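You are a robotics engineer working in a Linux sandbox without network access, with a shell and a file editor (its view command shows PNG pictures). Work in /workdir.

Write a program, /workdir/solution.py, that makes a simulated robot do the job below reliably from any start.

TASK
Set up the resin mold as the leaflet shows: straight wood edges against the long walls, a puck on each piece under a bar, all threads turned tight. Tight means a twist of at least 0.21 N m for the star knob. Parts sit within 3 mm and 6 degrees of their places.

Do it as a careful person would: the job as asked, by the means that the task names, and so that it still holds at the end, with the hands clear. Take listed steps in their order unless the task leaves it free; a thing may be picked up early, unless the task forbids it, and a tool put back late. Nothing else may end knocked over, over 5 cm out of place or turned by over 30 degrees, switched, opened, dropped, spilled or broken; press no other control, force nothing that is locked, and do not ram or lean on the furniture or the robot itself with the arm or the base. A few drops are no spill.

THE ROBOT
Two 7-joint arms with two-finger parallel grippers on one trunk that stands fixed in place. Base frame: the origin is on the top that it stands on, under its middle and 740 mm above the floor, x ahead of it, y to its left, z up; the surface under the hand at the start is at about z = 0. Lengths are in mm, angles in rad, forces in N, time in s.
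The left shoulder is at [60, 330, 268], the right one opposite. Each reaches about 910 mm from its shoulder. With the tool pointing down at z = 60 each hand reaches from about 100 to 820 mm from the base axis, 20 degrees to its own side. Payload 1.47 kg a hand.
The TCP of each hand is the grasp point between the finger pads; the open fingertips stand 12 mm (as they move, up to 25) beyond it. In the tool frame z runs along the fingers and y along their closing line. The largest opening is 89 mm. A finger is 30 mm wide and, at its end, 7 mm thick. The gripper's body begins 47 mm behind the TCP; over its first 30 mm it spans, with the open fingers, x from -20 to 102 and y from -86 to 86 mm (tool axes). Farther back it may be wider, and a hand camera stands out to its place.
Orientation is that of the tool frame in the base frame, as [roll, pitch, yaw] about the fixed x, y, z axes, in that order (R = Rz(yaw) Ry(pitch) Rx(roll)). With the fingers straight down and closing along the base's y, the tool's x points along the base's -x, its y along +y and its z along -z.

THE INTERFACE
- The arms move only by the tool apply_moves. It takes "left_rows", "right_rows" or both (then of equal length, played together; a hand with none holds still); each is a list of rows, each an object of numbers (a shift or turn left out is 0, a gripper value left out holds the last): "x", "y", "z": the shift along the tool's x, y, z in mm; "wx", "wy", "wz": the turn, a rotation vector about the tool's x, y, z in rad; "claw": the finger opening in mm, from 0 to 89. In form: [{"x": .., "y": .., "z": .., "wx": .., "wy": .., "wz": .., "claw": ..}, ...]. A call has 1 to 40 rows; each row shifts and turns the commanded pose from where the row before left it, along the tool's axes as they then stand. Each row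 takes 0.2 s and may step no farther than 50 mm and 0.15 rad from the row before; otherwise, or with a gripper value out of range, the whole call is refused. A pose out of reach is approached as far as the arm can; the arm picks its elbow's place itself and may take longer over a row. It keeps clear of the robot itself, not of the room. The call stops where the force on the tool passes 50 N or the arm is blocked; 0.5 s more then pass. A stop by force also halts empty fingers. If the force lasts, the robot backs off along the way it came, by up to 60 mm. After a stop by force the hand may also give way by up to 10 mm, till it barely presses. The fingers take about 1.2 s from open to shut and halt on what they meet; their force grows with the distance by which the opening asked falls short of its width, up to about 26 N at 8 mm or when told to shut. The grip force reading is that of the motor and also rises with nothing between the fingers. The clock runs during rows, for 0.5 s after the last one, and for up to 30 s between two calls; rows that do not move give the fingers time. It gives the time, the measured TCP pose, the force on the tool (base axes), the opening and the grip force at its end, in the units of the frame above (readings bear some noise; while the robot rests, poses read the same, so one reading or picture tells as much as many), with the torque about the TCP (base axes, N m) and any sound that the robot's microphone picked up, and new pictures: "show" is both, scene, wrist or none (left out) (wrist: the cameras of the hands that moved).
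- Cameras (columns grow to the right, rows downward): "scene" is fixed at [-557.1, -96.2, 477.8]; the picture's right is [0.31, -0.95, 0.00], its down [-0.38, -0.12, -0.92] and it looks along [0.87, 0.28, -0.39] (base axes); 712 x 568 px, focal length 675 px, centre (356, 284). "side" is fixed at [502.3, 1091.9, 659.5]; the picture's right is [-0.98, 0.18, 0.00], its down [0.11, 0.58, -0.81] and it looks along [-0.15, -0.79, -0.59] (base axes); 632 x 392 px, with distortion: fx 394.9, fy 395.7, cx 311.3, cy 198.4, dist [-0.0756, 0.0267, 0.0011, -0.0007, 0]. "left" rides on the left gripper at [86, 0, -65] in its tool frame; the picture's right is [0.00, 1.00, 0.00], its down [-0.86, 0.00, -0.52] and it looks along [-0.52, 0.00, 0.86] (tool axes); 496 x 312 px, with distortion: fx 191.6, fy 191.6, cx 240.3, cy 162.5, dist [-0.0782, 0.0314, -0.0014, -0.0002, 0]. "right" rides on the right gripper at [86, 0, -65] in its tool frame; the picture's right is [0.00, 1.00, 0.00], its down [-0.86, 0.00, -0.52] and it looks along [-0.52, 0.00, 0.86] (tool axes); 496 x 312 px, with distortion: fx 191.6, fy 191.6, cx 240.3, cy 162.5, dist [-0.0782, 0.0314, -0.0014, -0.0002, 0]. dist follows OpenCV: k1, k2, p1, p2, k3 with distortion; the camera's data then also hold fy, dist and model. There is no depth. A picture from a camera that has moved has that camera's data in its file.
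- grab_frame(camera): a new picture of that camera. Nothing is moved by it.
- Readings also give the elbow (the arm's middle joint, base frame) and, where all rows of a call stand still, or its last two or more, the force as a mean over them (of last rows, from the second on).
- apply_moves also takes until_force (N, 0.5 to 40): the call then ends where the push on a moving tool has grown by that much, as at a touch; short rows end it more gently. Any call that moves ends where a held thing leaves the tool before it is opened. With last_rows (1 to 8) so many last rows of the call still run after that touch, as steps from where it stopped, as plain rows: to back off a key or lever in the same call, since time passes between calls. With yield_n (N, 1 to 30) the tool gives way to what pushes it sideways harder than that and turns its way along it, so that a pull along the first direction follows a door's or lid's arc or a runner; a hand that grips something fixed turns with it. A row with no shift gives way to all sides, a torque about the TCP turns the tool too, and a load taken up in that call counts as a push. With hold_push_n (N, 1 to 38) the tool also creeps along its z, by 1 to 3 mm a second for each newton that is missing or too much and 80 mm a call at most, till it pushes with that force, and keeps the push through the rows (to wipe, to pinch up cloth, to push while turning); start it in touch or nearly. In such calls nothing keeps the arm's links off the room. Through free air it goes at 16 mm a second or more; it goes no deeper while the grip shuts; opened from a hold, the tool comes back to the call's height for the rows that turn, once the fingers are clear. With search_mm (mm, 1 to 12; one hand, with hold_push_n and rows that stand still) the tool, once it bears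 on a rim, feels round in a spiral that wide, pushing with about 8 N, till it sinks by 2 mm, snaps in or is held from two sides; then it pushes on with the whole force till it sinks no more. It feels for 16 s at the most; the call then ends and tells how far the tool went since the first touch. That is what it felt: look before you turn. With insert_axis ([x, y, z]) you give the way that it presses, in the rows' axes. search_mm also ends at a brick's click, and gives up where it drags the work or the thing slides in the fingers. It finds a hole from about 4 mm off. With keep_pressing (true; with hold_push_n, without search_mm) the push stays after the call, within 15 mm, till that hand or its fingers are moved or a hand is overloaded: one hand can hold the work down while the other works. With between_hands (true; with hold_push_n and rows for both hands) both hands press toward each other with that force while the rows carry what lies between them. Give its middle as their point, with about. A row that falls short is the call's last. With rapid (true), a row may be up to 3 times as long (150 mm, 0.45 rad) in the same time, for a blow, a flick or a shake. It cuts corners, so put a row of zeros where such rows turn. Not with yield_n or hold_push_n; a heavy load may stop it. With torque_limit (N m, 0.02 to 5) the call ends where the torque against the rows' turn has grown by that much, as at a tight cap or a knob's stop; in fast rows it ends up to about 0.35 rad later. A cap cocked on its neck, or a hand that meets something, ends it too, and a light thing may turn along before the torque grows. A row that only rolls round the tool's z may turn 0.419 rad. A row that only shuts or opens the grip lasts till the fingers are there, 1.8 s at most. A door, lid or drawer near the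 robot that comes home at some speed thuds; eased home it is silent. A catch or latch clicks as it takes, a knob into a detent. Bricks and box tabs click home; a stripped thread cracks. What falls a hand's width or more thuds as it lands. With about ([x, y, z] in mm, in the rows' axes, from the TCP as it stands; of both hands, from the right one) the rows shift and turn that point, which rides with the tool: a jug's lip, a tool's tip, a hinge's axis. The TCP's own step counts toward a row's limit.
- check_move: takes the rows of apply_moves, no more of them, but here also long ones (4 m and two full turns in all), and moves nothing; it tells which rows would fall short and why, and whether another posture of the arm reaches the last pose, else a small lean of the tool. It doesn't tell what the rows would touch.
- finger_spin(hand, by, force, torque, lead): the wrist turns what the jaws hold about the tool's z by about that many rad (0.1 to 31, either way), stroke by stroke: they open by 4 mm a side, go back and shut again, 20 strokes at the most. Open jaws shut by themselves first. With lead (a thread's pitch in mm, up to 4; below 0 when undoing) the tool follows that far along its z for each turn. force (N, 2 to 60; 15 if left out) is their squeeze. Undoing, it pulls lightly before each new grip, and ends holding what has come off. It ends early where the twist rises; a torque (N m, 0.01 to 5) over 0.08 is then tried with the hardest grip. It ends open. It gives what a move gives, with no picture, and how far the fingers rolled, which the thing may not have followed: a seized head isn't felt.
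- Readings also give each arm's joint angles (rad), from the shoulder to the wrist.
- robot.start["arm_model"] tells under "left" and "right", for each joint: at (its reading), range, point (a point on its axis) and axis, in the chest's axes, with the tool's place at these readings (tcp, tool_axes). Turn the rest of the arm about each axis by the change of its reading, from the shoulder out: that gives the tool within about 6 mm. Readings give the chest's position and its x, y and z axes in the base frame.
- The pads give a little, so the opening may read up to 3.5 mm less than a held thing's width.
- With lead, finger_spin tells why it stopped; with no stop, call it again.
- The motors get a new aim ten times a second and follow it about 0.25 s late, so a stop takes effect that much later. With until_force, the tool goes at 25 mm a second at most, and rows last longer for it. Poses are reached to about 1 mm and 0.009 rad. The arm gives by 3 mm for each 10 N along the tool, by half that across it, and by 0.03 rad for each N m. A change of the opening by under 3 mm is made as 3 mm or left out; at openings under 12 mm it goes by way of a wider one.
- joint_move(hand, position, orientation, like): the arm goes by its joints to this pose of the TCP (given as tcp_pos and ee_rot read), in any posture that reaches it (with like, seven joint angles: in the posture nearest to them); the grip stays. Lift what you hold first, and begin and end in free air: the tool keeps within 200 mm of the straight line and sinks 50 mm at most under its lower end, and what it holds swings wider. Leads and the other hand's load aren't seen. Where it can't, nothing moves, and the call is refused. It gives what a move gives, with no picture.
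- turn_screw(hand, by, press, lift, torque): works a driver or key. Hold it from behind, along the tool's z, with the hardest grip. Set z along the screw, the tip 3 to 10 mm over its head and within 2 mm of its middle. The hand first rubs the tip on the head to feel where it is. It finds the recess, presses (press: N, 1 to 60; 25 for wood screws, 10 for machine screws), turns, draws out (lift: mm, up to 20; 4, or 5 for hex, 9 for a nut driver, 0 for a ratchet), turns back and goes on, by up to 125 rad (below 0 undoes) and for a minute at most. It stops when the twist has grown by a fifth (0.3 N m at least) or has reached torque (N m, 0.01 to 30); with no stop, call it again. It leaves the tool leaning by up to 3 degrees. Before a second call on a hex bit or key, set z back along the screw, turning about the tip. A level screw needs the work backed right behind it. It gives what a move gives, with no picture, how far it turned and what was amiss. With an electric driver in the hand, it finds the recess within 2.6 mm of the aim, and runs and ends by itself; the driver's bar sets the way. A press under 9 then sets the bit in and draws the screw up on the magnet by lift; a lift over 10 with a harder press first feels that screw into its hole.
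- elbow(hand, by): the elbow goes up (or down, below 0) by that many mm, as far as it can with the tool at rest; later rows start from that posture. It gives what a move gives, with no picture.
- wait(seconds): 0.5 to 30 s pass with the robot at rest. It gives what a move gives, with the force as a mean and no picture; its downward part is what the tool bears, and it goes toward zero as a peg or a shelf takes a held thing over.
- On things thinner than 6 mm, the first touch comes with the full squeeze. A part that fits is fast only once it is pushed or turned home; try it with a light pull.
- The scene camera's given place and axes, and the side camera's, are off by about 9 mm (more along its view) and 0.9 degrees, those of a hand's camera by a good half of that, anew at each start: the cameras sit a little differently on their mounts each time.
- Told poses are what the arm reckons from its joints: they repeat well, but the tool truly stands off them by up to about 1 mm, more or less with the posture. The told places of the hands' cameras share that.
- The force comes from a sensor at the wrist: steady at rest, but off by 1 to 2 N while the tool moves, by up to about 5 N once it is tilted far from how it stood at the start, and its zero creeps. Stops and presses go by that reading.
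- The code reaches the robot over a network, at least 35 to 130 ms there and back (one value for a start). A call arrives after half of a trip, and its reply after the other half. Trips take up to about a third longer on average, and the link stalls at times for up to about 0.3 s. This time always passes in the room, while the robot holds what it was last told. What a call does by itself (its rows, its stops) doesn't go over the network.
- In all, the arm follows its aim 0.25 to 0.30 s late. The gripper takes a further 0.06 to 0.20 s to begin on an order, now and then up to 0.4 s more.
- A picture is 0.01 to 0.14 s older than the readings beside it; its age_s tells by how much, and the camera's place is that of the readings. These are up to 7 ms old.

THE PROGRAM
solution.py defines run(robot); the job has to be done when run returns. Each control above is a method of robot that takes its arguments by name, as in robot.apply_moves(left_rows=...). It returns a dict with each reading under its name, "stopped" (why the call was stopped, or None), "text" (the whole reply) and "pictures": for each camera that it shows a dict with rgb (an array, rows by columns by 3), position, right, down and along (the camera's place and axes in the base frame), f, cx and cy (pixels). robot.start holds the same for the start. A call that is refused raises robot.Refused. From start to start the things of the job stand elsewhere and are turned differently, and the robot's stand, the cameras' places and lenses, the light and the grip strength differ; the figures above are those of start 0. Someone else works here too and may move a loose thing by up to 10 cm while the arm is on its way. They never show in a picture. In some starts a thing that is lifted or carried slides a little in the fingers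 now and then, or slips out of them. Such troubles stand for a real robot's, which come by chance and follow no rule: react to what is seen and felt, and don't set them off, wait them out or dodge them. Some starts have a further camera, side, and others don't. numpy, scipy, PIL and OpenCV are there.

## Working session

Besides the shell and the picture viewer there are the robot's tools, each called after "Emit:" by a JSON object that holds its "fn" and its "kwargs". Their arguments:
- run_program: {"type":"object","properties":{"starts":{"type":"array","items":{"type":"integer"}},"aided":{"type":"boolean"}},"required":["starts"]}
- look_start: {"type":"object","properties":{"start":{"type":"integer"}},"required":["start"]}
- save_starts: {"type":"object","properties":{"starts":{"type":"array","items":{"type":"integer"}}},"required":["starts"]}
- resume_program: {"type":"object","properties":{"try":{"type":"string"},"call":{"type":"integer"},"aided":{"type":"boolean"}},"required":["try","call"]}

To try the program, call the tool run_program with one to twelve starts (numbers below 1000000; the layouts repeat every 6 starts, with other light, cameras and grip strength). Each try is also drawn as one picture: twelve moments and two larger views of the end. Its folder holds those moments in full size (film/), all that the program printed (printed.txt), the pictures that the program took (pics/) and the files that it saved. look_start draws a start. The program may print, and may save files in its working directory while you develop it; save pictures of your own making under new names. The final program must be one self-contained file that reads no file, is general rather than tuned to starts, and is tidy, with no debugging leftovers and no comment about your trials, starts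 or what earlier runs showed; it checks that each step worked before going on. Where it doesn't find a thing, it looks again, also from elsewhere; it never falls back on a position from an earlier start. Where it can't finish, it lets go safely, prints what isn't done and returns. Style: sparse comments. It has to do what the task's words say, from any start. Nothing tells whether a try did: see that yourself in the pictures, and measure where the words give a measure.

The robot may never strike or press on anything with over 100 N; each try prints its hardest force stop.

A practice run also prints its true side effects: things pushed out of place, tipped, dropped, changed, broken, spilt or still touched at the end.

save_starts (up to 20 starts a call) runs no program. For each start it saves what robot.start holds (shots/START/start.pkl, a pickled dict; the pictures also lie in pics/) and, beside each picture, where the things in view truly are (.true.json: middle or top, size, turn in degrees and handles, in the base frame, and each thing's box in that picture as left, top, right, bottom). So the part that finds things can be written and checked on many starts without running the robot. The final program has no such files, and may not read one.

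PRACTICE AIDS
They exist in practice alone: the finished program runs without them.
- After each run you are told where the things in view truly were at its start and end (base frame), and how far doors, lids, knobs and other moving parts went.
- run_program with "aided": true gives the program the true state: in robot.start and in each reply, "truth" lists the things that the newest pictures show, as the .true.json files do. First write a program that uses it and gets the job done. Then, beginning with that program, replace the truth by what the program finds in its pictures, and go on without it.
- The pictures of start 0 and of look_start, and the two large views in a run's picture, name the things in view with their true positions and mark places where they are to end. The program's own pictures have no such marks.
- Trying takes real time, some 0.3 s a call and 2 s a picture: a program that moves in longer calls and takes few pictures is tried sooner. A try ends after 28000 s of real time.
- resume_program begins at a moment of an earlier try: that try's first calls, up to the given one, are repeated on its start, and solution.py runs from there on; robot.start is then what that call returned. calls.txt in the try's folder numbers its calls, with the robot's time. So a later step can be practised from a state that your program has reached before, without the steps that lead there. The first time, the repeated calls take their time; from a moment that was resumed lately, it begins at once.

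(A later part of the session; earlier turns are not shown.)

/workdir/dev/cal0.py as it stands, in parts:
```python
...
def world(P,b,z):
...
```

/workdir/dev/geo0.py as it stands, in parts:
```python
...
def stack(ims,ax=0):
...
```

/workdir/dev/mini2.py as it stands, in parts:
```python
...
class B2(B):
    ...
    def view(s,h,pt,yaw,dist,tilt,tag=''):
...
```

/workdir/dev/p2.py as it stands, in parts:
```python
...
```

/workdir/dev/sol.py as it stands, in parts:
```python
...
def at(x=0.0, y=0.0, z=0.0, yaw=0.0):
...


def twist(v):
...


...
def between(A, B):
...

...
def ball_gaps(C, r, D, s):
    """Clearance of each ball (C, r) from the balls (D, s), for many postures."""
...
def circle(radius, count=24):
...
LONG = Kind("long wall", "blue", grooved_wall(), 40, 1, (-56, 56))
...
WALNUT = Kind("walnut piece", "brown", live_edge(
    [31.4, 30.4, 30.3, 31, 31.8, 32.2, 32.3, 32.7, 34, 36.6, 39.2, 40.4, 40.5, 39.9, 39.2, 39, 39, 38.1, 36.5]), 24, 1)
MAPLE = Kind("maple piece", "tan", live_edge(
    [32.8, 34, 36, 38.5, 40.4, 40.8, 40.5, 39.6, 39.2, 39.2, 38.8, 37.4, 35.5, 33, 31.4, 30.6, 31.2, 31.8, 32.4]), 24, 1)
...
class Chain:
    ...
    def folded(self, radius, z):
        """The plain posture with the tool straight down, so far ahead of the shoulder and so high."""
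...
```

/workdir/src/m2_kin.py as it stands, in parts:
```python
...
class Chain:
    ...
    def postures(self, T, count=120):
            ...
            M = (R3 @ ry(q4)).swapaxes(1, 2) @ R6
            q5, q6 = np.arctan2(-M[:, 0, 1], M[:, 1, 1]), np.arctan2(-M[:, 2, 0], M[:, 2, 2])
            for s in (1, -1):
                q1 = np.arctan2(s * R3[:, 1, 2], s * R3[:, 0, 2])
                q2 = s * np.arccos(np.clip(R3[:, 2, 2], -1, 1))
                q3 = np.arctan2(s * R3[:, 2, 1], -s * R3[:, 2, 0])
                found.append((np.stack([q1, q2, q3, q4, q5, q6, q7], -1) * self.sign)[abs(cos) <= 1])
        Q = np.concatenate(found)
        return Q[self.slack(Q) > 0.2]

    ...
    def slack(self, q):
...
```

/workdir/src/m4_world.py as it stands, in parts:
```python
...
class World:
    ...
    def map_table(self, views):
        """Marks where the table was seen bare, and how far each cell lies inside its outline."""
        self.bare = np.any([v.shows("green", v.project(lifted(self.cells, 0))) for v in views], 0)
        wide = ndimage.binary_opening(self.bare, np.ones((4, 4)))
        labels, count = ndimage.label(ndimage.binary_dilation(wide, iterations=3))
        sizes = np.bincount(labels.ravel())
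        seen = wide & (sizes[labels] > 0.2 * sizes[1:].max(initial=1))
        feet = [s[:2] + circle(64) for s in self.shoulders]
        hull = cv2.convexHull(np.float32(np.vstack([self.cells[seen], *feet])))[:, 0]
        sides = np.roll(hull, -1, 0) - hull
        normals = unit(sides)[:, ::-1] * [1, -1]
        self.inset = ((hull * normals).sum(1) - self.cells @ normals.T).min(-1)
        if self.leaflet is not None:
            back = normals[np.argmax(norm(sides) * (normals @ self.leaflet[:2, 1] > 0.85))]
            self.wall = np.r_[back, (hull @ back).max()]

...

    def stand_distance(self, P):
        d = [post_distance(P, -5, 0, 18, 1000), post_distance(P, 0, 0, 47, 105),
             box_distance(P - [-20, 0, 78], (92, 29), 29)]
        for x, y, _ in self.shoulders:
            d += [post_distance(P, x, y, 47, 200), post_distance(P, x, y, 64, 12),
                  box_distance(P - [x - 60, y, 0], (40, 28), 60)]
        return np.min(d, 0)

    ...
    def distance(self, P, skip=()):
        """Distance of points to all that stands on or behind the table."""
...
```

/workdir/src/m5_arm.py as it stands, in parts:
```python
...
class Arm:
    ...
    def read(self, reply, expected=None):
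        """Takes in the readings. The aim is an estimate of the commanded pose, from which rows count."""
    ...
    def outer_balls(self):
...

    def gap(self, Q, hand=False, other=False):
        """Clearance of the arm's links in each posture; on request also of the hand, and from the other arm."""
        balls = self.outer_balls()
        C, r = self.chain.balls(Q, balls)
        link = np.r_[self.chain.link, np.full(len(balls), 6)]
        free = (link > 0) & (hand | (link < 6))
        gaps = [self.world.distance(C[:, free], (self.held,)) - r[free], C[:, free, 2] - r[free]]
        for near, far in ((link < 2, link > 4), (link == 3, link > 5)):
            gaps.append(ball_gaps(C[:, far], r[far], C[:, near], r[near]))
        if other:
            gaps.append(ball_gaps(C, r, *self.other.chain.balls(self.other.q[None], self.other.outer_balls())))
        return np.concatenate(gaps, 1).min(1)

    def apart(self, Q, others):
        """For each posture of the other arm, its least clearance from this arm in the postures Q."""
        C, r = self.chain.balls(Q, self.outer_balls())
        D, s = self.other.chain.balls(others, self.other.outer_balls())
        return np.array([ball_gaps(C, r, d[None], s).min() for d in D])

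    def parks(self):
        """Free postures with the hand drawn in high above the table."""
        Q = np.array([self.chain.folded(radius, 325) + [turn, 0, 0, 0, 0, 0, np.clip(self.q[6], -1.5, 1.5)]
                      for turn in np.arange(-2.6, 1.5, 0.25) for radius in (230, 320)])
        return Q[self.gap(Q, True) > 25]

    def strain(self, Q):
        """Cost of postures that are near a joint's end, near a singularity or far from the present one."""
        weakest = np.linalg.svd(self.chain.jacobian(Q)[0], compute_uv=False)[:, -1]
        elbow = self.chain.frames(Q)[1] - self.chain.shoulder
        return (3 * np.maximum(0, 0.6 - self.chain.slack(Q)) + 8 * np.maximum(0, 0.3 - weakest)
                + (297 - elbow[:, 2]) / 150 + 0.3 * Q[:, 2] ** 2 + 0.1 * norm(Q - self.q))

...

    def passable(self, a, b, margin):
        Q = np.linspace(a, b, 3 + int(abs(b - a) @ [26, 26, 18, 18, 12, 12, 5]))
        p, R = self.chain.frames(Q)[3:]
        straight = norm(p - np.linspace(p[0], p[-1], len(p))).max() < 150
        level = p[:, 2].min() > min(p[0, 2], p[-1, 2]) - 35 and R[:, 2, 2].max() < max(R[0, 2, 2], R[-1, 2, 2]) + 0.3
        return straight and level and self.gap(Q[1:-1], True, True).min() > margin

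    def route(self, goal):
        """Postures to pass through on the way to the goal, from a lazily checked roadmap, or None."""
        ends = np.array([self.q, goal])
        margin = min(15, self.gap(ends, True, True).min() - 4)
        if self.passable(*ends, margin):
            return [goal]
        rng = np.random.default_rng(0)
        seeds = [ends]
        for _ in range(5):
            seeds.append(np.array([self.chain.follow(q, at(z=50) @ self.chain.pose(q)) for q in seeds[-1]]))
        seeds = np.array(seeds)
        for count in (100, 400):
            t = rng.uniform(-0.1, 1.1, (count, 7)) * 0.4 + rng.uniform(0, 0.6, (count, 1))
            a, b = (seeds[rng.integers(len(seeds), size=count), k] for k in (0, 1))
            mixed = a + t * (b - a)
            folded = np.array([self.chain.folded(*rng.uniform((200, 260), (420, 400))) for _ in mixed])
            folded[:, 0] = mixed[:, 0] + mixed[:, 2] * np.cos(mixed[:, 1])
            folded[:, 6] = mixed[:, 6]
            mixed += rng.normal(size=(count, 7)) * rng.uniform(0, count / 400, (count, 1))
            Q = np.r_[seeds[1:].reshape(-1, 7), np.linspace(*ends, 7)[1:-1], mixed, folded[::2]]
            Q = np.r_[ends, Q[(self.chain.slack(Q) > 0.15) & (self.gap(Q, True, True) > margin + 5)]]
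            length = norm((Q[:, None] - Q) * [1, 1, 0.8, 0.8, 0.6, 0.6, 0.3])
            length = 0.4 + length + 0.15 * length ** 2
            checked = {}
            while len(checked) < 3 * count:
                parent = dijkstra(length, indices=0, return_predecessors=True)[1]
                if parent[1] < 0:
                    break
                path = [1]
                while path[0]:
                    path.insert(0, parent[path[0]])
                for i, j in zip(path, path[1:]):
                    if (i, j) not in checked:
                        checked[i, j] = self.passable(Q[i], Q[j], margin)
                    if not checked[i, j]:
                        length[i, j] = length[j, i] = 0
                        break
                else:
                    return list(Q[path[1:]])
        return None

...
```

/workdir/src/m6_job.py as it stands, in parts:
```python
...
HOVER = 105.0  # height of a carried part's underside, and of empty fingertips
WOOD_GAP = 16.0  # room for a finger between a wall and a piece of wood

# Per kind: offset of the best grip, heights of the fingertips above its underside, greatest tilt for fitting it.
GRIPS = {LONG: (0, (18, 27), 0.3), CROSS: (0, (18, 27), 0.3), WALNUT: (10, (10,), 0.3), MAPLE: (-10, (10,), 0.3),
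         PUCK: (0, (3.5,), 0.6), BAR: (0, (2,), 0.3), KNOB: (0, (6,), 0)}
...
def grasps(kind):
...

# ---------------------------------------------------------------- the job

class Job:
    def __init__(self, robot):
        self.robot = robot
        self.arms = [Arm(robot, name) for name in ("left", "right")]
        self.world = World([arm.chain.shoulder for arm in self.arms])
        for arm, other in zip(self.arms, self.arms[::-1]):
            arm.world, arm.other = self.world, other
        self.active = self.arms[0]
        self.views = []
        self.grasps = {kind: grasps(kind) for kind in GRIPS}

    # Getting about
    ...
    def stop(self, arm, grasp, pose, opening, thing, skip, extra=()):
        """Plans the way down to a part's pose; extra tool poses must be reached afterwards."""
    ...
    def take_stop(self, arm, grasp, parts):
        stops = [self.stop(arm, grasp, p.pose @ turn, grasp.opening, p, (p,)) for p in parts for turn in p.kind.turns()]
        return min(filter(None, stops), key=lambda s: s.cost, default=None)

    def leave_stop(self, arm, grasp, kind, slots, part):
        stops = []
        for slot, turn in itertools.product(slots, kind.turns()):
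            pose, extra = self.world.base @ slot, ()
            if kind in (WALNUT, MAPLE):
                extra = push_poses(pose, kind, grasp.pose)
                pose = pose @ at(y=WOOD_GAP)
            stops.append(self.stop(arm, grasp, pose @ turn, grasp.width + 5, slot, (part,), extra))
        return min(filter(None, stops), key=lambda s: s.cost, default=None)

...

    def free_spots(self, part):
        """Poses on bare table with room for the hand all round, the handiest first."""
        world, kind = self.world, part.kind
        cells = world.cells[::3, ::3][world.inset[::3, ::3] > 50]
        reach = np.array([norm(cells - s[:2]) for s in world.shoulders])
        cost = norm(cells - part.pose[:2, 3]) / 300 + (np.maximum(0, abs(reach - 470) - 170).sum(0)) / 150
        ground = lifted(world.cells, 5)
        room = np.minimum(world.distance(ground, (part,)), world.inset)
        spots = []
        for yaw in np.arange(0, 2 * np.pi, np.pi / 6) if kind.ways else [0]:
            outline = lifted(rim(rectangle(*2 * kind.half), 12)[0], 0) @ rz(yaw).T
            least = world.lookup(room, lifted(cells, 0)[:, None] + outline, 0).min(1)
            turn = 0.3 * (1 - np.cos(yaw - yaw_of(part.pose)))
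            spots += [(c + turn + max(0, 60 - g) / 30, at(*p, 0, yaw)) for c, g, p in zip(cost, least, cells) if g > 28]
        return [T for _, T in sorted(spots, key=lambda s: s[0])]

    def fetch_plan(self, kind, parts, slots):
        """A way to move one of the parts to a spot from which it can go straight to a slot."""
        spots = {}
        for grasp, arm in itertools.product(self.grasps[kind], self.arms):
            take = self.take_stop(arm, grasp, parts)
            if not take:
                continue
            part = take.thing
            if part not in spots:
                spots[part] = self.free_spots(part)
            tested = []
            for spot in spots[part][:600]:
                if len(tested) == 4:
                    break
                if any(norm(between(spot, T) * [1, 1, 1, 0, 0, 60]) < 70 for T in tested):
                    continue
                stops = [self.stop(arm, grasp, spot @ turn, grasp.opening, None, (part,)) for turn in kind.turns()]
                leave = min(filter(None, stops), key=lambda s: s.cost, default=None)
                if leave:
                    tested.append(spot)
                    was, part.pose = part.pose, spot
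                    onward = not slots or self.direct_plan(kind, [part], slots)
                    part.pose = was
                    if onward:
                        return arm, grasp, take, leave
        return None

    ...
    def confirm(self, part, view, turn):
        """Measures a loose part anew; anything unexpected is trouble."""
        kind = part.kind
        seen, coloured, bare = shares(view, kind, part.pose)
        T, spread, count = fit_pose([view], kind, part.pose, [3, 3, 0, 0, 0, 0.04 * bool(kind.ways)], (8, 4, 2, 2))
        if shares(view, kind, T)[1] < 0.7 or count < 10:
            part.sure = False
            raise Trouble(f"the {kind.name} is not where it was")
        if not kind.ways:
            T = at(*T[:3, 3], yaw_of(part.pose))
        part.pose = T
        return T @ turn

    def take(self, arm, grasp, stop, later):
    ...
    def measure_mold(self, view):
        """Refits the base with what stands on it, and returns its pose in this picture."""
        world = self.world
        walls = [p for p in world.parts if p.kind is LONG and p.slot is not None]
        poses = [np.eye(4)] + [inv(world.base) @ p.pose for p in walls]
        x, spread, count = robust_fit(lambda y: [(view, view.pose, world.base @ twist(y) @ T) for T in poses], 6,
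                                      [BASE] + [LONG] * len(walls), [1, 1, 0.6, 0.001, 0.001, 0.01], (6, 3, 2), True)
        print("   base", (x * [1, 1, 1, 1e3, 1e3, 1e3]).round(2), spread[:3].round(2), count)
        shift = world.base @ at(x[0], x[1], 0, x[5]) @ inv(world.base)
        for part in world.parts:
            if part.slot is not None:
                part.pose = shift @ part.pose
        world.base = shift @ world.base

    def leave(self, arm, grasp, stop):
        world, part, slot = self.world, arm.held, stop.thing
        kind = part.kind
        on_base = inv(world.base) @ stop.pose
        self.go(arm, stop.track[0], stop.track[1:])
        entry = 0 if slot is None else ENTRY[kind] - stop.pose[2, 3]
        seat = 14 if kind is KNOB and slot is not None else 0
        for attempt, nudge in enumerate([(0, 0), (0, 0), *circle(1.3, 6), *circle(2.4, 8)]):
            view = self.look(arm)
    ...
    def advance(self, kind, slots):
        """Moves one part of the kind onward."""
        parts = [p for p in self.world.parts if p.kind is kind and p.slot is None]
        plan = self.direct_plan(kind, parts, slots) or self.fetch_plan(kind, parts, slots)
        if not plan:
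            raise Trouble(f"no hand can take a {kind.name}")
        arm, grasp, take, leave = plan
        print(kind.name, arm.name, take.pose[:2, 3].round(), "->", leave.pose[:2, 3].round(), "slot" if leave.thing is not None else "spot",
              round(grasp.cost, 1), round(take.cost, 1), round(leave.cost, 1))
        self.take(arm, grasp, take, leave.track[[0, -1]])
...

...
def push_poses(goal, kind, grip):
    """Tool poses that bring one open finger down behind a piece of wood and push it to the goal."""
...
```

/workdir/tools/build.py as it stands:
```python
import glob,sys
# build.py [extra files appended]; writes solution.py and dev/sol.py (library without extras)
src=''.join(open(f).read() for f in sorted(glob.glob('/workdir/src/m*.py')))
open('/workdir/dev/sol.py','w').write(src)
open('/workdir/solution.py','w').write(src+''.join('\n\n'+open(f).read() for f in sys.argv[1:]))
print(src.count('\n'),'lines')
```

```bash
cd /workdir/dev; tail -32 /tmp/b.txt | cut -c1-170; tail -12 /tmp/a.txt | cut -c1-170
```

```text
   held [-0.33 -0.12 -0.52  0.29 -9.91 -0.57] [0.3  0.31 0.46] 33
   base [-0.26  0.07 -0.17  0.36 -0.01  1.15] [0.17 0.08 0.16] 373
   off [-0.82  0.66  0.01  0.3   9.91  1.72]
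   held [ 0.03 -0.01  0.11  0.02 -0.55  0.37] [0.3  0.3  0.43] 34
   base [-0.26 -0.24 -0.73  0.47  0.15 -0.53] [0.14 0.09 0.15] 243
   off [ 0.63 -0.05 -0.01  0.01  0.55 -0.9 ]
   left -1.1 [0 0 0]
   base [ 0.23  0.21 -0.23  0.54 -0.01  0.17] [0.16 0.08 0.15] 374
   left at [-0.19  0.42  0.    0.    0.    2.56] 88
cross wall right [159. 116.] -> [ 526. -228.] slot 0.0 1.7 1.5
   held [-0.05 -0.09 -0.4   0.23 -8.62 -0.98] [0.29 0.32 0.45] 31
   base [ 0.25 -0.12 -0.54  0.12  0.03 -1.26] [0.16 0.08 0.18] 307
   off [-0.37 -0.46  0.    0.23  8.62 -0.28]
   held [-0.01 -0.02 -0.01  0.05  0.25  0.22] [0.28 0.3  0.43] 35
   base [ 0.19 -0.23 -0.83 -0.15  0.16  0.59] [0.14 0.1  0.15] 226
   off [ 0.58  0.08 -0.    0.05 -0.25  0.37]
   left -1.6 [0 0 0]
   base [ 0.05  0.21 -0.56  0.17  0.15 -0.41] [0.15 0.08 0.17] 313
   left at [-0.17  0.01  0.    0.    0.    5.1 ] 86
walnut piece right [ 432. -464.] -> [ 383. -137.] slot 0.5 1.5 3.5
   held [ -0.33  -0.19  -0.64  -0.02 -11.54  -0.62] [0.78 0.24 0.76] 60
   base [-0.45  0.64 -0.11 -0.03 -0.25  2.6 ] [0.21 0.08 0.13] 185
   off [-0.47  0.8   0.01 -0.   11.54  3.22]
   held [ 0.08 -0.04  0.08 -0.16 -1.48 -0.76] [0.75 0.23 0.7 ] 61
   base [-0.06  0.02 -0.46 -0.02 -0.45  0.06] [0.18 0.07 0.08] 145
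   off [ 0.43 -0.18 -0.01 -0.15  1.48  0.81]
   left -0.7 [0 0 0]
   push None [-0.06  0.28  0.16  0.   -0.   -0.  ] [0 0 0]
   base [-0.09 -0.13 -0.27 -0.21 -0.26 -1.72] [0.23 0.07 0.12] 341
   left at [  0.77   0.36   0.     0.     0.   -30.12] 46
TROUBLE no hand can take a walnut piece ['<module>', 'advance']
3 166 47 334 368.1 [('walnut piece', 111.5), ('maple piece', 317.6), ('maple piece', 219.6), ('puck', 456.9), ('puck', 461.1), ('puck', 345.5)]
   base [ 0.1   0.13 -0.24  0.65 -0.28 -0.61] [0.14 0.07 0.14] 358
   left at [-0.2   0.1   0.    0.    0.    0.37] 88
cross wall left [764. 348.] -> [299.  71.] slot 1.0 4.6 1.5
   held [-0.29  0.02 -0.44 -0.06 -7.62  1.24] [0.28 0.28 0.47] 41
   base [ 0.5  -0.19 -0.41  0.54  0.04 -1.19] [0.16 0.08 0.18] 317
   off [-0.35 -0.46  0.   -0.06  7.62 -2.42]
   held [-0.08 -0.03  0.06  0.04  2.21  0.62] [0.27 0.27 0.47] 44
   base [-0.06 -0.12 -0.66  0.67 -0.2   0.78] [0.14 0.09 0.15] 244
   off [ 0.02  0.06 -0.    0.04 -2.21  0.16]
   left -0.8 [0 0 0]
   base [ 0.11  0.14 -0.46  0.56  0.19 -0.16] [0.15 0.08 0.18] 319
   left at [-0.12  0.21  0.    0.    0.    1.2 ] 88
```

```bash
cd /workdir; python - <<'E'
s=open('src/m5_arm.py').read()
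old=s[s.index("    def parks(self):"):s.index("    def strain")]
new='''    def parks(self):
        """Free postures with the hand drawn in high, in the sector where the arm is now."""
        turns = np.arange(-2.6, 1.5, 0.25)
        Q = np.array([[self.chain.folded(radius, 325) + [turn, 0, 0, 0, 0, 0, np.clip(self.q[6], -1.5, 1.5)]
                       for radius in (230, 320)] for turn in turns])
        free = self.gap(Q.reshape(-1, 7), True).reshape(-1, 2) > 25
        sectors = ndimage.label(free.any(1))[0]
        x, y, _ = self.pose[:3, 3] - self.chain.shoulder
        own = sectors[np.argmin(abs(turns - self.chain.sign[0] * np.arctan2(y, x)) + 9 * (sectors == 0))]
        return Q[free & (sectors == own)[:, None]]

'''
s=s.replace(old,new)
open('src/m5_arm.py','w').write(s)
s=open('src/m6_job.py').read()
s=s.replace("WOOD_GAP = 16.0","WOOD_GAP = 18.0").replace("WALNUT: (10, (10,), 0.3), MAPLE: (-10, (10,), 0.3)","WALNUT: (10, (11,), 0.3), MAPLE: (-10, (11,), 0.3)")
old=s[s.index("    def leave_stop"):s.index("    def free_spots")]
new='''    def leave_stop(self, arm, grasp, kind, slots):
        """The best way to one of the slots; remembered until something moves."""
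        if (arm, grasp) not in self.ways_in:
            stops = []
            for slot, turn in itertools.product(slots, kind.turns()):
                pose, extra = self.world.base @ slot, ()
                if kind in (WALNUT, MAPLE):
                    extra = push_poses(pose, kind, grasp.pose)
                    pose = pose @ at(y=WOOD_GAP)
                stops.append(self.stop(arm, grasp, pose @ turn, grasp.width + 5, slot, (), extra))
            self.ways_in[arm, grasp] = cheapest(stops)
        return self.ways_in[arm, grasp]

    def direct_plan(self, kind, parts, slots):
        """The cheapest way for one hand to take one of the parts straight to one of the slots."""
        best = None
        for grasp, arm in itertools.product(self.grasps[kind], self.arms):
            if best and grasp.cost > best[0] - 4:
                break
            leave = grasp.fits and self.leave_stop(arm, grasp, kind, slots)
            take = leave and self.take_stop(arm, grasp, parts)
            if take:
                cost = grasp.cost + take.cost + leave.cost + (arm is not self.active)
                if not best or cost < best[0]:
                    best = cost, arm, grasp, take, leave
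        return best and best[1:]

'''
s=s.replace(old,new)
s=s.replace('''        stops = [self.stop(arm, grasp, p.pose @ turn, grasp.opening, p, (p,)) for p in parts for turn in p.kind.turns()]
        return min(filter(None, stops), key=lambda s: s.cost, default=None)
''','''        return cheapest(self.stop(arm, grasp, p.pose @ turn, grasp.opening, p, (p,))
                        for p in parts for turn in p.kind.turns())
''')
s=s.replace('''                stops = [self.stop(arm, grasp, spot @ turn, grasp.opening, None, (part,)) for turn in kind.turns()]
                leave = min(filter(None, stops), key=lambda s: s.cost, default=None)
''','''                leave = cheapest(self.stop(arm, grasp, spot @ turn, grasp.opening, None, (part,)) for turn in kind.turns())
''')
s=s.replace('''# ---------------------------------------------------------------- the job
''','''def cheapest(stops):
    return min(filter(None, stops), key=lambda s: s.cost, default=None)


# ---------------------------------------------------------------- the job
''')
s=s.replace('''        plan = self.direct_plan(kind, parts, slots) or self.fetch_plan(kind, parts, slots)
''','''        self.ways_in = {}
        plan = self.direct_plan(kind, parts, slots)
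        if not plan and any(self.ways_in.values()):
            plan = self.fetch_plan(kind, parts, slots)
''')
s=s.replace('''        self.views = []
''','''        self.views = []
        self.ways_in = {}
''',1)
s=s.replace("        part.pose = T\n\n    def lower","        part.pose = T if kind is LONG or slot is None else world.base @ slot\n\n    def lower")
open('src/m6_job.py','w').write(s)
E
python tools/build.py dev/x_run.py; cd dev; export OMP_NUM_THREADS=1 OPENBLAS_NUM_THREADS=1; (timeout 560 python -u p2.py 1 0 > /tmp/a.txt 2>&1 &  timeout 560 python -u p2.py 3 2 > /tmp/b.txt 2>&1; wait); cat /tmp/a.txt /tmp/b.txt | grep -v "^   " | cut -c1-250 | grep -v "slot [0-9]"
```

```text
1364 lines
survey 53 20 111 28.8 19 1.285533012753462
TROUBLE no hand can take a puck ['<module>', 'advance']
1 290 75 583 51.8 [('puck', 137.3), ('puck', 99.0), ('puck', 226.7), ('puck', 205.8), ('clamp bar', 324.3), ('clamp bar', 217.5)]
HIT ('arm', 'joint', 'right') 6 -16.3 [364.0, 107.0, 401.0] 12.0
HIT ('world', 'rows', 'left') 286 -1.2 [522.0, 183.0, 56.0] 3.5
HIT ('drop', 'puck', 'left') 287 32.79774750274137
survey 55 21 118 38.1 19 1.4455517141531593
TROUBLE the cross wall did not go in ['<module>', 'advance', 'leave']
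0 224 63 387 46.1 [('cross wall', 57.8), ('walnut piece', 255.9), ('walnut piece', 210.5), ('maple piece', 311.6), ('maple piece', 209.9), ('puck', 411.8)]
HIT ('arm', 'joint', 'right') 7 -5.4 [265.0, 103.0, 428.0] 12.0
FAIL left [ 0.742  0.061  0.106  1.662 -0.007  1.421 -2.29 ] [ 0.26  -0.594  0.232  2.267  0.13   1.456 -2.179] [389.601 -40.465 335.371] [320. 160. 330.] other [ 406.555 -448.901  330.092] [-1.003 -0.456  0.531  2.118  0.227  1.429  2.592] [11.251 2
FAIL left [ 0.742  0.061  0.106  1.662 -0.007  1.421 -2.29 ] [ 0.282 -0.591  0.216  2.268  0.121  1.455 -0.599] [389.601 -40.465 335.371] [320. 160. 330.] other [ 280.495 -160.111  329.749] [ 0.698 -0.689 -0.027  2.342 -0.017  1.489 -1.94 ] [11.251 2
survey 49 17 102 24.8 19 1.7994059535562608
Traceback (most recent call last):
  File "/workdir/dev/p2.py", line 16, in <module>
  File "<string>", line 9, in <module>
  File "/workdir/dev/sol.py", line 1349, in advance
  File "/workdir/dev/sol.py", line 1301, in leave
  File "/workdir/dev/sol.py", line 61, in between
  File "scipy/spatial/transform/_rotation.pyx", line 1143, in scipy.spatial.transform._rotation.Rotation.from_matrix
ValueError: Non-positive determinant (left-handed or null coordinate frame) in rotation matrix 0: [[ 10075052.291 -51029417.174         0.   ]
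 [  8808805.275 -44615966.866         0.   ]
 [        0.            0.            1.   ]].
```

```bash
cd /workdir; python - <<'E'
s=open('src/m5_arm.py').read()
old=s[s.index("    def gap(self, Q"):s.index("    def apart")]
new='''    def gaps(self, Q, hand=False, other=False):
        """Clearances of the arm's links in each posture; on request also of the hand, and from the other arm."""
        balls = self.outer_balls()
        C, r = self.chain.balls(Q, balls)
        link = np.r_[self.chain.link, np.full(len(balls), 6)]
        free = (link > 0) & (hand | (link < 6))
        world = np.minimum(self.world.distance(C[:, free], (self.held,)), C[:, free, 2]) - r[free]
        gaps = [np.where(mine, world, 999) for mine in (link[free] < 6, link[free] == 6)]
        for near, far in ((link < 2, link > 4), (link == 3, link > 5)):
            gaps.append(ball_gaps(C[:, far], r[far], C[:, near], r[near]))
        if other:
            gaps.append(ball_gaps(C, r, *self.other.chain.balls(self.other.q[None], self.other.outer_balls())))
        return np.stack([gap.min(1) for gap in gaps], 1)

    def gap(self, Q, hand=False, other=False):
        return self.gaps(Q, hand, other).min(1)

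'''
s=s.replace(old,new)
s=s.replace("def passable(self, a, b, margin):","def passable(self, a, b):")
s=s.replace('''        return straight and level and self.gap(Q[1:-1], True, True).min() > margin
''','''        if not (straight and level):
            return False
        gaps = self.gaps(Q, True, True)
        return (gaps > np.linspace(*np.minimum(gaps[[0, -1]], 19), len(Q)) - 4).all()
''')
s=s.replace('''        margin = min(15, self.gap(ends, True, True).min() - 4)
''','').replace("self.passable(*ends, margin)","self.passable(*ends)").replace("self.gap(Q, True, True) > margin + 5","self.gap(Q, True, True) > 20").replace("self.passable(Q[i], Q[j], margin)","self.passable(Q[i], Q[j])")
open('src/m5_arm.py','w').write(s)
s=open('src/m6_job.py').read()
old=s[s.index("        shift = world.base @ at(x[0]"):s.index("    def leave(self")]
new='''        self.world.move_base(world.base @ at(x[0], x[1], 0, x[5]))

'''
s=s.replace(old,new)
open('src/m6_job.py','w').write(s)
s=open('src/m4_world.py').read()
s=s.replace('''    def stand_distance(self, P):''','''    def move_base(self, pose):
        for part in self.parts:
            if part.slot is not None:
                part.pose = pose @ twist(between(self.base, part.pose))
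        self.base = pose

    def stand_distance(self, P):''')
open('src/m4_world.py','w').write(s)
E
python tools/build.py dev/x_run.py; cd dev; export OMP_NUM_THREADS=1 OPENBLAS_NUM_THREADS=1; (timeout 560 python -u p2.py 1 0 > /tmp/a.txt 2>&1 &  timeout 560 python -u p2.py 3 2 > /tmp/b.txt 2>&1; wait); cat /tmp/a.txt /tmp/b.txt | grep -v "^   " | cut -c1-250 | grep -v "slot [0-9]"
```

```text
1372 lines
FAIL right [ 0.23   0.363  0.462  1.316 -0.159  1.497 -2.463] [ 0.007 -0.643  0.605  2.198  0.349  1.5   -2.132] [536.523 -17.63  329.808] [280. -80. 330.] other [319.957 160.128 330.337] [ 0.697 -0.576 -0.086  2.269 -0.047  1.447 -1.988] [-58.84   2
FAIL right [ 0.23   0.363  0.462  1.316 -0.159  1.497 -2.463] [ 0.025 -0.636  0.594  2.199  0.34   1.496 -0.551] [536.523 -17.63  329.808] [280. -80. 330.] other [319.992 159.865 329.712] [ 0.499 -0.575  0.059  2.269  0.032  1.447 -0.503] [-58.84   2
survey 47 19 100 34.4 19 1.2478043489573094
puck left [ 137. -279.] -> [ 340. -230.] spot 3.0 3.8 3.6
route left 3 0.77
route left 3 0.76
1 459 119 1234 78.5 []
FAIL right [ 0.654  0.25   0.11   1.389 -0.028  1.504 -2.377] [-0.118 -0.621  0.579  2.197  0.325  1.488 -2.275] [461.33   39.996 346.848] [ 320. -120.  330.] other [319.817 160.128 330.265] [ 0.587 -0.573 -0.006  2.269 -0.003  1.445 -2.036] [-28.71 
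FAIL right [ 0.654  0.25   0.11   1.389 -0.028  1.504 -2.377] [-0.445 -0.605  0.782  2.104  0.414  1.5   -0.838] [461.33   39.996 346.848] [ 360. -120.  330.] other [320.162 199.997 329.79 ] [ 0.432 -0.644  0.022  2.315  0.013  1.471 -0.599] [-28.71 
FAIL right [ 0.654  0.25   0.11   1.389 -0.028  1.504 -2.377] [ 0.303 -0.588  0.201  2.267  0.112  1.453  0.982] [461.33   39.996 346.848] [ 320. -160.  330.] other [319.92  160.068 329.787] [ 0.522 -0.574  0.041  2.269  0.023  1.446  1.078] [ 3.366 
FAIL right [ 0.654  0.25   0.11   1.389 -0.028  1.504 -2.377] [ 0.019 -0.638  0.4    2.262  0.235  1.481  2.419] [461.33   39.996 346.848] [ 320. -160.  330.] other [320.314 159.876 329.645] [ 0.118 -0.616  0.332  2.264  0.19   1.469  2.467] [ 3.366 
survey 48 17 102 37.1 19 1.789822072912858
walnut piece left [139. 281.] -> [100. 130.] spot 6.6 4.8 2.0
maple piece left [ 89. -43.] -> [160.  70.] spot 2.9 3.2 2.1
TROUBLE the clamp bar did not go in ['<module>', 'advance', 'leave']
0 463 114 860 87.1 [('clamp bar', 115.1), ('clamp bar', 35.2), ('star knob', 102.8), ('star knob', 222.8), ('star knob', 120.3), ('star knob', 244.2)]
HIT ('world', 'rows', 'left') 190 -1.1 [186.0, 300.0, 26.0] 3.5
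FAIL left [ 0.742  0.061  0.106  1.662 -0.007  1.421 -2.29 ] [ 0.26  -0.594  0.232  2.267  0.13   1.456 -2.179] [389.601 -40.465 335.371] [320. 160. 330.] other [ 406.555 -448.901  330.092] [-1.003 -0.456  0.531  2.118  0.227  1.429  2.592] [11.251 2
FAIL left [ 0.742  0.061  0.106  1.662 -0.007  1.421 -2.29 ] [ 0.282 -0.591  0.216  2.268  0.121  1.455 -0.599] [389.601 -40.465 335.371] [320. 160. 330.] other [ 280.495 -160.111  329.749] [ 0.698 -0.689 -0.027  2.342 -0.017  1.489 -1.94 ] [11.251 2
FAIL left [ 0.742  0.061  0.106  1.662 -0.007  1.421 -2.29 ] [ 0.199 -0.602  0.276  2.266  0.156  1.461  0.934] [389.601 -40.465 335.371] [320. 160. 330.] other [ 399.638 -240.21   330.385] [ 0.253 -0.431  0.005  2.166  0.002  1.407 -0.79 ] [13.989 2
survey 46 16 98 23.3 19 2.029512037971394
TROUBLE the clamp bar did not go in ['<module>', 'advance', 'leave']
3 400 101 739 44.8 [('clamp bar', 35.8), ('clamp bar', 115.8), ('star knob', 125.2), ('star knob', 228.7), ('star knob', 85.2), ('star knob', 201.4)]
FAIL right [ 0.82   0.145  0.087  1.567 -0.012  1.429 -2.234] [-0.118 -0.621  0.579  2.197  0.325  1.489 -2.275] [384.097  77.101 332.199] [ 320. -120.  330.] other [400.147 239.745 329.801] [ 0.224 -0.432  0.027  2.166  0.012  1.408 -2.371] [-21.227
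FAIL right [ 0.82   0.145  0.087  1.567 -0.012  1.429 -2.234] [-0.099 -0.614  0.567  2.198  0.316  1.485 -0.695] [384.097  77.101 332.199] [ 320. -120.  330.] other [399.784 239.999 329.772] [ 0.253 -0.432  0.004  2.166  0.002  1.408 -0.79 ] [-21.227
survey 54 19 117 29.1 19 1.4277719927059291
maple piece right [ 83. -69.] -> [160.  70.] spot 3.5 8.1 3.6
FAIL right [ 0.999  0.368 -0.014  1.853  0.006  0.921  0.232] [-2.275  0.925 -2.093  2.8   -2.82  -0.467 -2.371] [363.418 128.777 129.897] [ 75.075 -77.978 143.502] other [378.766 361.751 325.158] [-0.1   -0.542  0.     2.262  0.     1.422  0.907] [2
TROUBLE the right arm finds no free way ['<module>', 'advance', 'take', 'go', 'travel']
2 221 59 457 43.9 [('maple piece', 112.4), ('puck', 405.0), ('puck', 366.0), ('puck', 319.6), ('puck', 268.4), ('clamp bar', 315.5)]
```

```bash
cd /workdir; python - <<'E'
s=open('src/m2_kin.py').read()
s=s.replace("return Q[self.slack(Q) > 0.2]","return Q[(self.slack(Q) > 0.2) & (abs(Q[:, 2]) < 1.9) & (abs(Q[:, 4]) < 1.9)]")
open('src/m2_kin.py','w').write(s)
s=open('src/m4_world.py').read()
s=s.replace('''        hull = cv2.convexHull(''','''        if self.leaflet is None:
            feet += [view.tool[:2, 3] + circle(130) for view in views[:2]]
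        hull = cv2.convexHull(''')
open('src/m4_world.py','w').write(s)
s=open('src/m6_job.py').read()
s=s.replace('''        for grasp, arm in itertools.product(self.grasps[kind], self.arms):
            take = self.take_stop(arm, grasp, parts)
            if not take:
                continue
            part = take.thing
''','''        takes = [(grasp, arm, self.take_stop(arm, grasp, [part]))
                 for grasp, arm, part in itertools.product(self.grasps[kind], self.arms, parts)]
        for grasp, arm, take in sorted((t for t in takes if t[2]), key=lambda t: t[0].cost + t[2].cost)[:12]:
            part = take.thing
''')
open('src/m6_job.py','w').write(s)
E
python tools/build.py dev/x_run.py
```

```text
1373 lines
```

Emit:
{"fn": "run_program", "kwargs": {"starts": [3]}}

```text
start 3: the program ran to its end; ended at 353 s after 167 calls; force stops 0; side effects: none; picture: runs/017_start3/film.png
truly, at the start (base frame, mm): mold base middle [440.0, -156.0, 40.0], turned -40.0 degrees; long wall middle [119.0, -5.0, 20.0], turned -50.0 degrees; long wall middle [159.0, 48.0, 20.0], turned -49.0 degrees; cross wall middle [271.0, 5.0, 20.0], turned 45.0 degrees; cross wall middle [267.0, 59.0, 20.0], turned 42.0 degrees; cross wall middle [159.0, 116.0, 20.0], turned 50.0 degrees; walnut piece middle [432.0, -466.0, 12.0], turned -46.0 degrees; red puck middle [804.0, -346.0, 8.0], turned -61.0 degrees; walnut piece middle [616.0, -542.0, 12.0], turned -7.0 degrees; red puck middle [785.0, -500.0, 8.0], turned -17.0 degrees; maple piece middle [563.0, -375.0, 12.0], turned -45.0 degrees; red puck middle [730.0, -431.0, 8.0], turned -10.0 degrees; maple piece middle [664.0, -462.0, 12.0], turned -49.0 degrees; red puck middle [868.0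, -420.0, 8.0], turned -33.0 degrees; clamp bar middle [647.0, -344.0, 5.0], turned 35.0 degrees; clamp bar middle [691.0, -285.0, 5.0], turned 48.0 degrees
truly, at the end (base frame, mm): mold base middle [440.0, -156.0, 40.0], turned -40.0 degrees; long wall middle [396.0, -208.0, 35.0], turned -41.0 degrees; long wall middle [483.0, -103.0, 35.0], turned 140.0 degrees; cross wall middle [526.0, -226.0, 35.0], turned -40.0 degrees; cross wall middle [440.0, -155.0, 35.0], turned -40.0 degrees; cross wall middle [354.0, -84.0, 35.0], turned 140.0 degrees; walnut piece middle [511.0, -417.0, 12.0], turned -66.0 degrees; red puck middle [804.0, -346.0, 8.0], turned -61.0 degrees; walnut piece middle [616.0, -542.0, 12.0], turned -7.0 degrees; red puck middle [785.0, -500.0, 8.0], turned -17.0 degrees; maple piece middle [565.0, -373.0, 12.0], turned -47.0 degrees; red puck middle [730.0, -431.0, 8.0], turned -10.0 degrees; maple piece middle [664.0, -462.0, 12.0], turned -49.0 degrees; red puck middle [868.0, -420.0, 8.0], turned -33.0 degrees; clamp bar middle [647.0, -344.0, 5.0], turned 35.0 degrees; clamp bar middle [691.0, -285.0, 5.0], turned 48.0 degrees
.73 0.29 0.83] 34
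   base [ 0.23  0.32  0.34 -0.22 -0.04  0.13] [0.16 0.13 0.2 ] 147
   off [ 0.43  0.03  0.01  1.18 -0.29 -5.04]
   left 34.9 [-0.3 -0.4 -0.8]
   left -1.3 [ 0.4  0.1 -0.2]
   base [-0.49  0.25  0.56 -0.3   0.09 -8.95] [0.2  0.12 0.22] 269
   left at [-1.24 -0.69  0.    0.    0.    9.58] 87
@ 104 35 cross wall right [267.  58.] -> [ 439. -155.] slot 0.0 1.6 1.4
   held [-1.45  0.19 -1.39 -0.49 17.56  2.4 ] [0.31 0.3  0.52] 38
   base [-0.84  0.14  0.68 -0.21  0.22 -1.13] [0.19 0.11 0.19] 255
   off [ -1.23   0.08  -0.02   1.11 -19.57  -3.19]
   held [ 0.81 -0.04 -2.64  0.14  6.52 -0.53] [2.71 0.28 0.85] 36
   base [ 0.11  0.43  0.59 -0.32 -0.01 -0.35] [0.19 0.1  0.15] 203
   off [  1.01   0.15   0.02  -3.92 -10.08  -3.04]
   left 37.7 [-0.4 -0.8 -0.4]
   left 3.0 [-0.3 -0.4  0.1]
   base [-0.41  0.5   1.14 -0.33 -0.39 11.43] [0.23 0.12 0.26] 240
   left at [-0.51 -1.05  0.    0.    0.   -7.81] 91
@ 123 40 cross wall right [271.   4.] -> [ 524. -226.] slot 0.0 1.5 1.5
   held [-1.17  0.21 -1.54 -0.51 14.99  1.9 ] [0.31 0.29 0.5 ] 40
   base [ 0.65 -0.22  1.39 -0.28  0.05  1.06] [0.15 0.12 0.2 ] 239
   off [ -0.74  -1.64  -0.01   1.06 -11.99   0.45]
   held [-0.32  0.   -0.19 -0.    0.5  -0.47] [0.33 0.29 0.51] 39
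   base [ 0.08  0.27  1.18 -0.34 -0.05 -0.67] [0.15 0.16 0.22] 183
   off [-0.11 -0.6  -0.    1.06 -1.49  0.23]
   left 36.2 [ 0.2  0.  -0.3]
   left 35.4 [-0.5 -0.2  0.4]
   left 36.1 [-1.5 -2.   1.4]
   held [ 0.38 -0.04  0.12  0.11 -0.65 -0.3 ] [0.3  0.29 0.5 ] 40
   base [ 0.29 -0.65  0.94 -0.17 -0.17 11.93] [0.17 0.16 0.25] 184
   off [-1.13 -0.95 -0.02 -4.14 -2.86  9.46]
   left 37.0 [-0.2 -0.4  0.8]
   left 36.8 [-0.5 -0.6  1.2]
   held [-0.31 -0.02 -0.1   0.04 -1.8   0.01] [0.33 0.29 0.51] 37
   base [ 0.08 -0.1   0.94 -0.25 -0.13  1.2 ] [0.17 0.16 0.25] 183
   off [0.81 1.14 0.01 3.16 4.97 3.64]
   left 36.9 [-0.8 -0.3  0.1]
   left 36.5 [-0.6 -0.3  0.9]
   held [ 0.27  0.    0.1  -0.01  0.65  0.14] [0.33 0.29 0.51] 39
   base [-0.24  0.01  0.91 -0.27 -0.1  -0.27] [0.17 0.16 0.24] 189
   off [ 1.62 -0.1   0.02 -2.01 -1.7   2.23]
   left 35.4 [-0.3 -0.7 -0.4]
   left -0.4 [ 0.1 -1.3  1.9]
   base [-0.12 -0.13  1.2  -0.24 -0.1  -3.08] [0.19 0.14 0.21] 229
   left at [ 0.48  0.27  0.    0.    0.   -1.82] 91
@ 158 48 walnut piece right [ 431. -466.] -> [ 384. -133.] slot 0.5 1.5 2.5
TROUBLE the right arm did not arrive: stopped in row 7 (right hand): the held thing left the tool; the commanded pose is now the measured one 167
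```

```bash
cd /workdir; ls; ls runs | tail -5; wc -l src/*.py
```

```text
dev
pics
runs
shots
solution.py
src
start0
tools
view
013_start3
014_start3
015_start3
016_start3
017_start3
  176 src/m1_geo.py
  131 src/m2_kin.py
  262 src/m3_vision.py
  103 src/m4_world.py
  235 src/m5_arm.py
  466 src/m6_job.py
 1373 total
```

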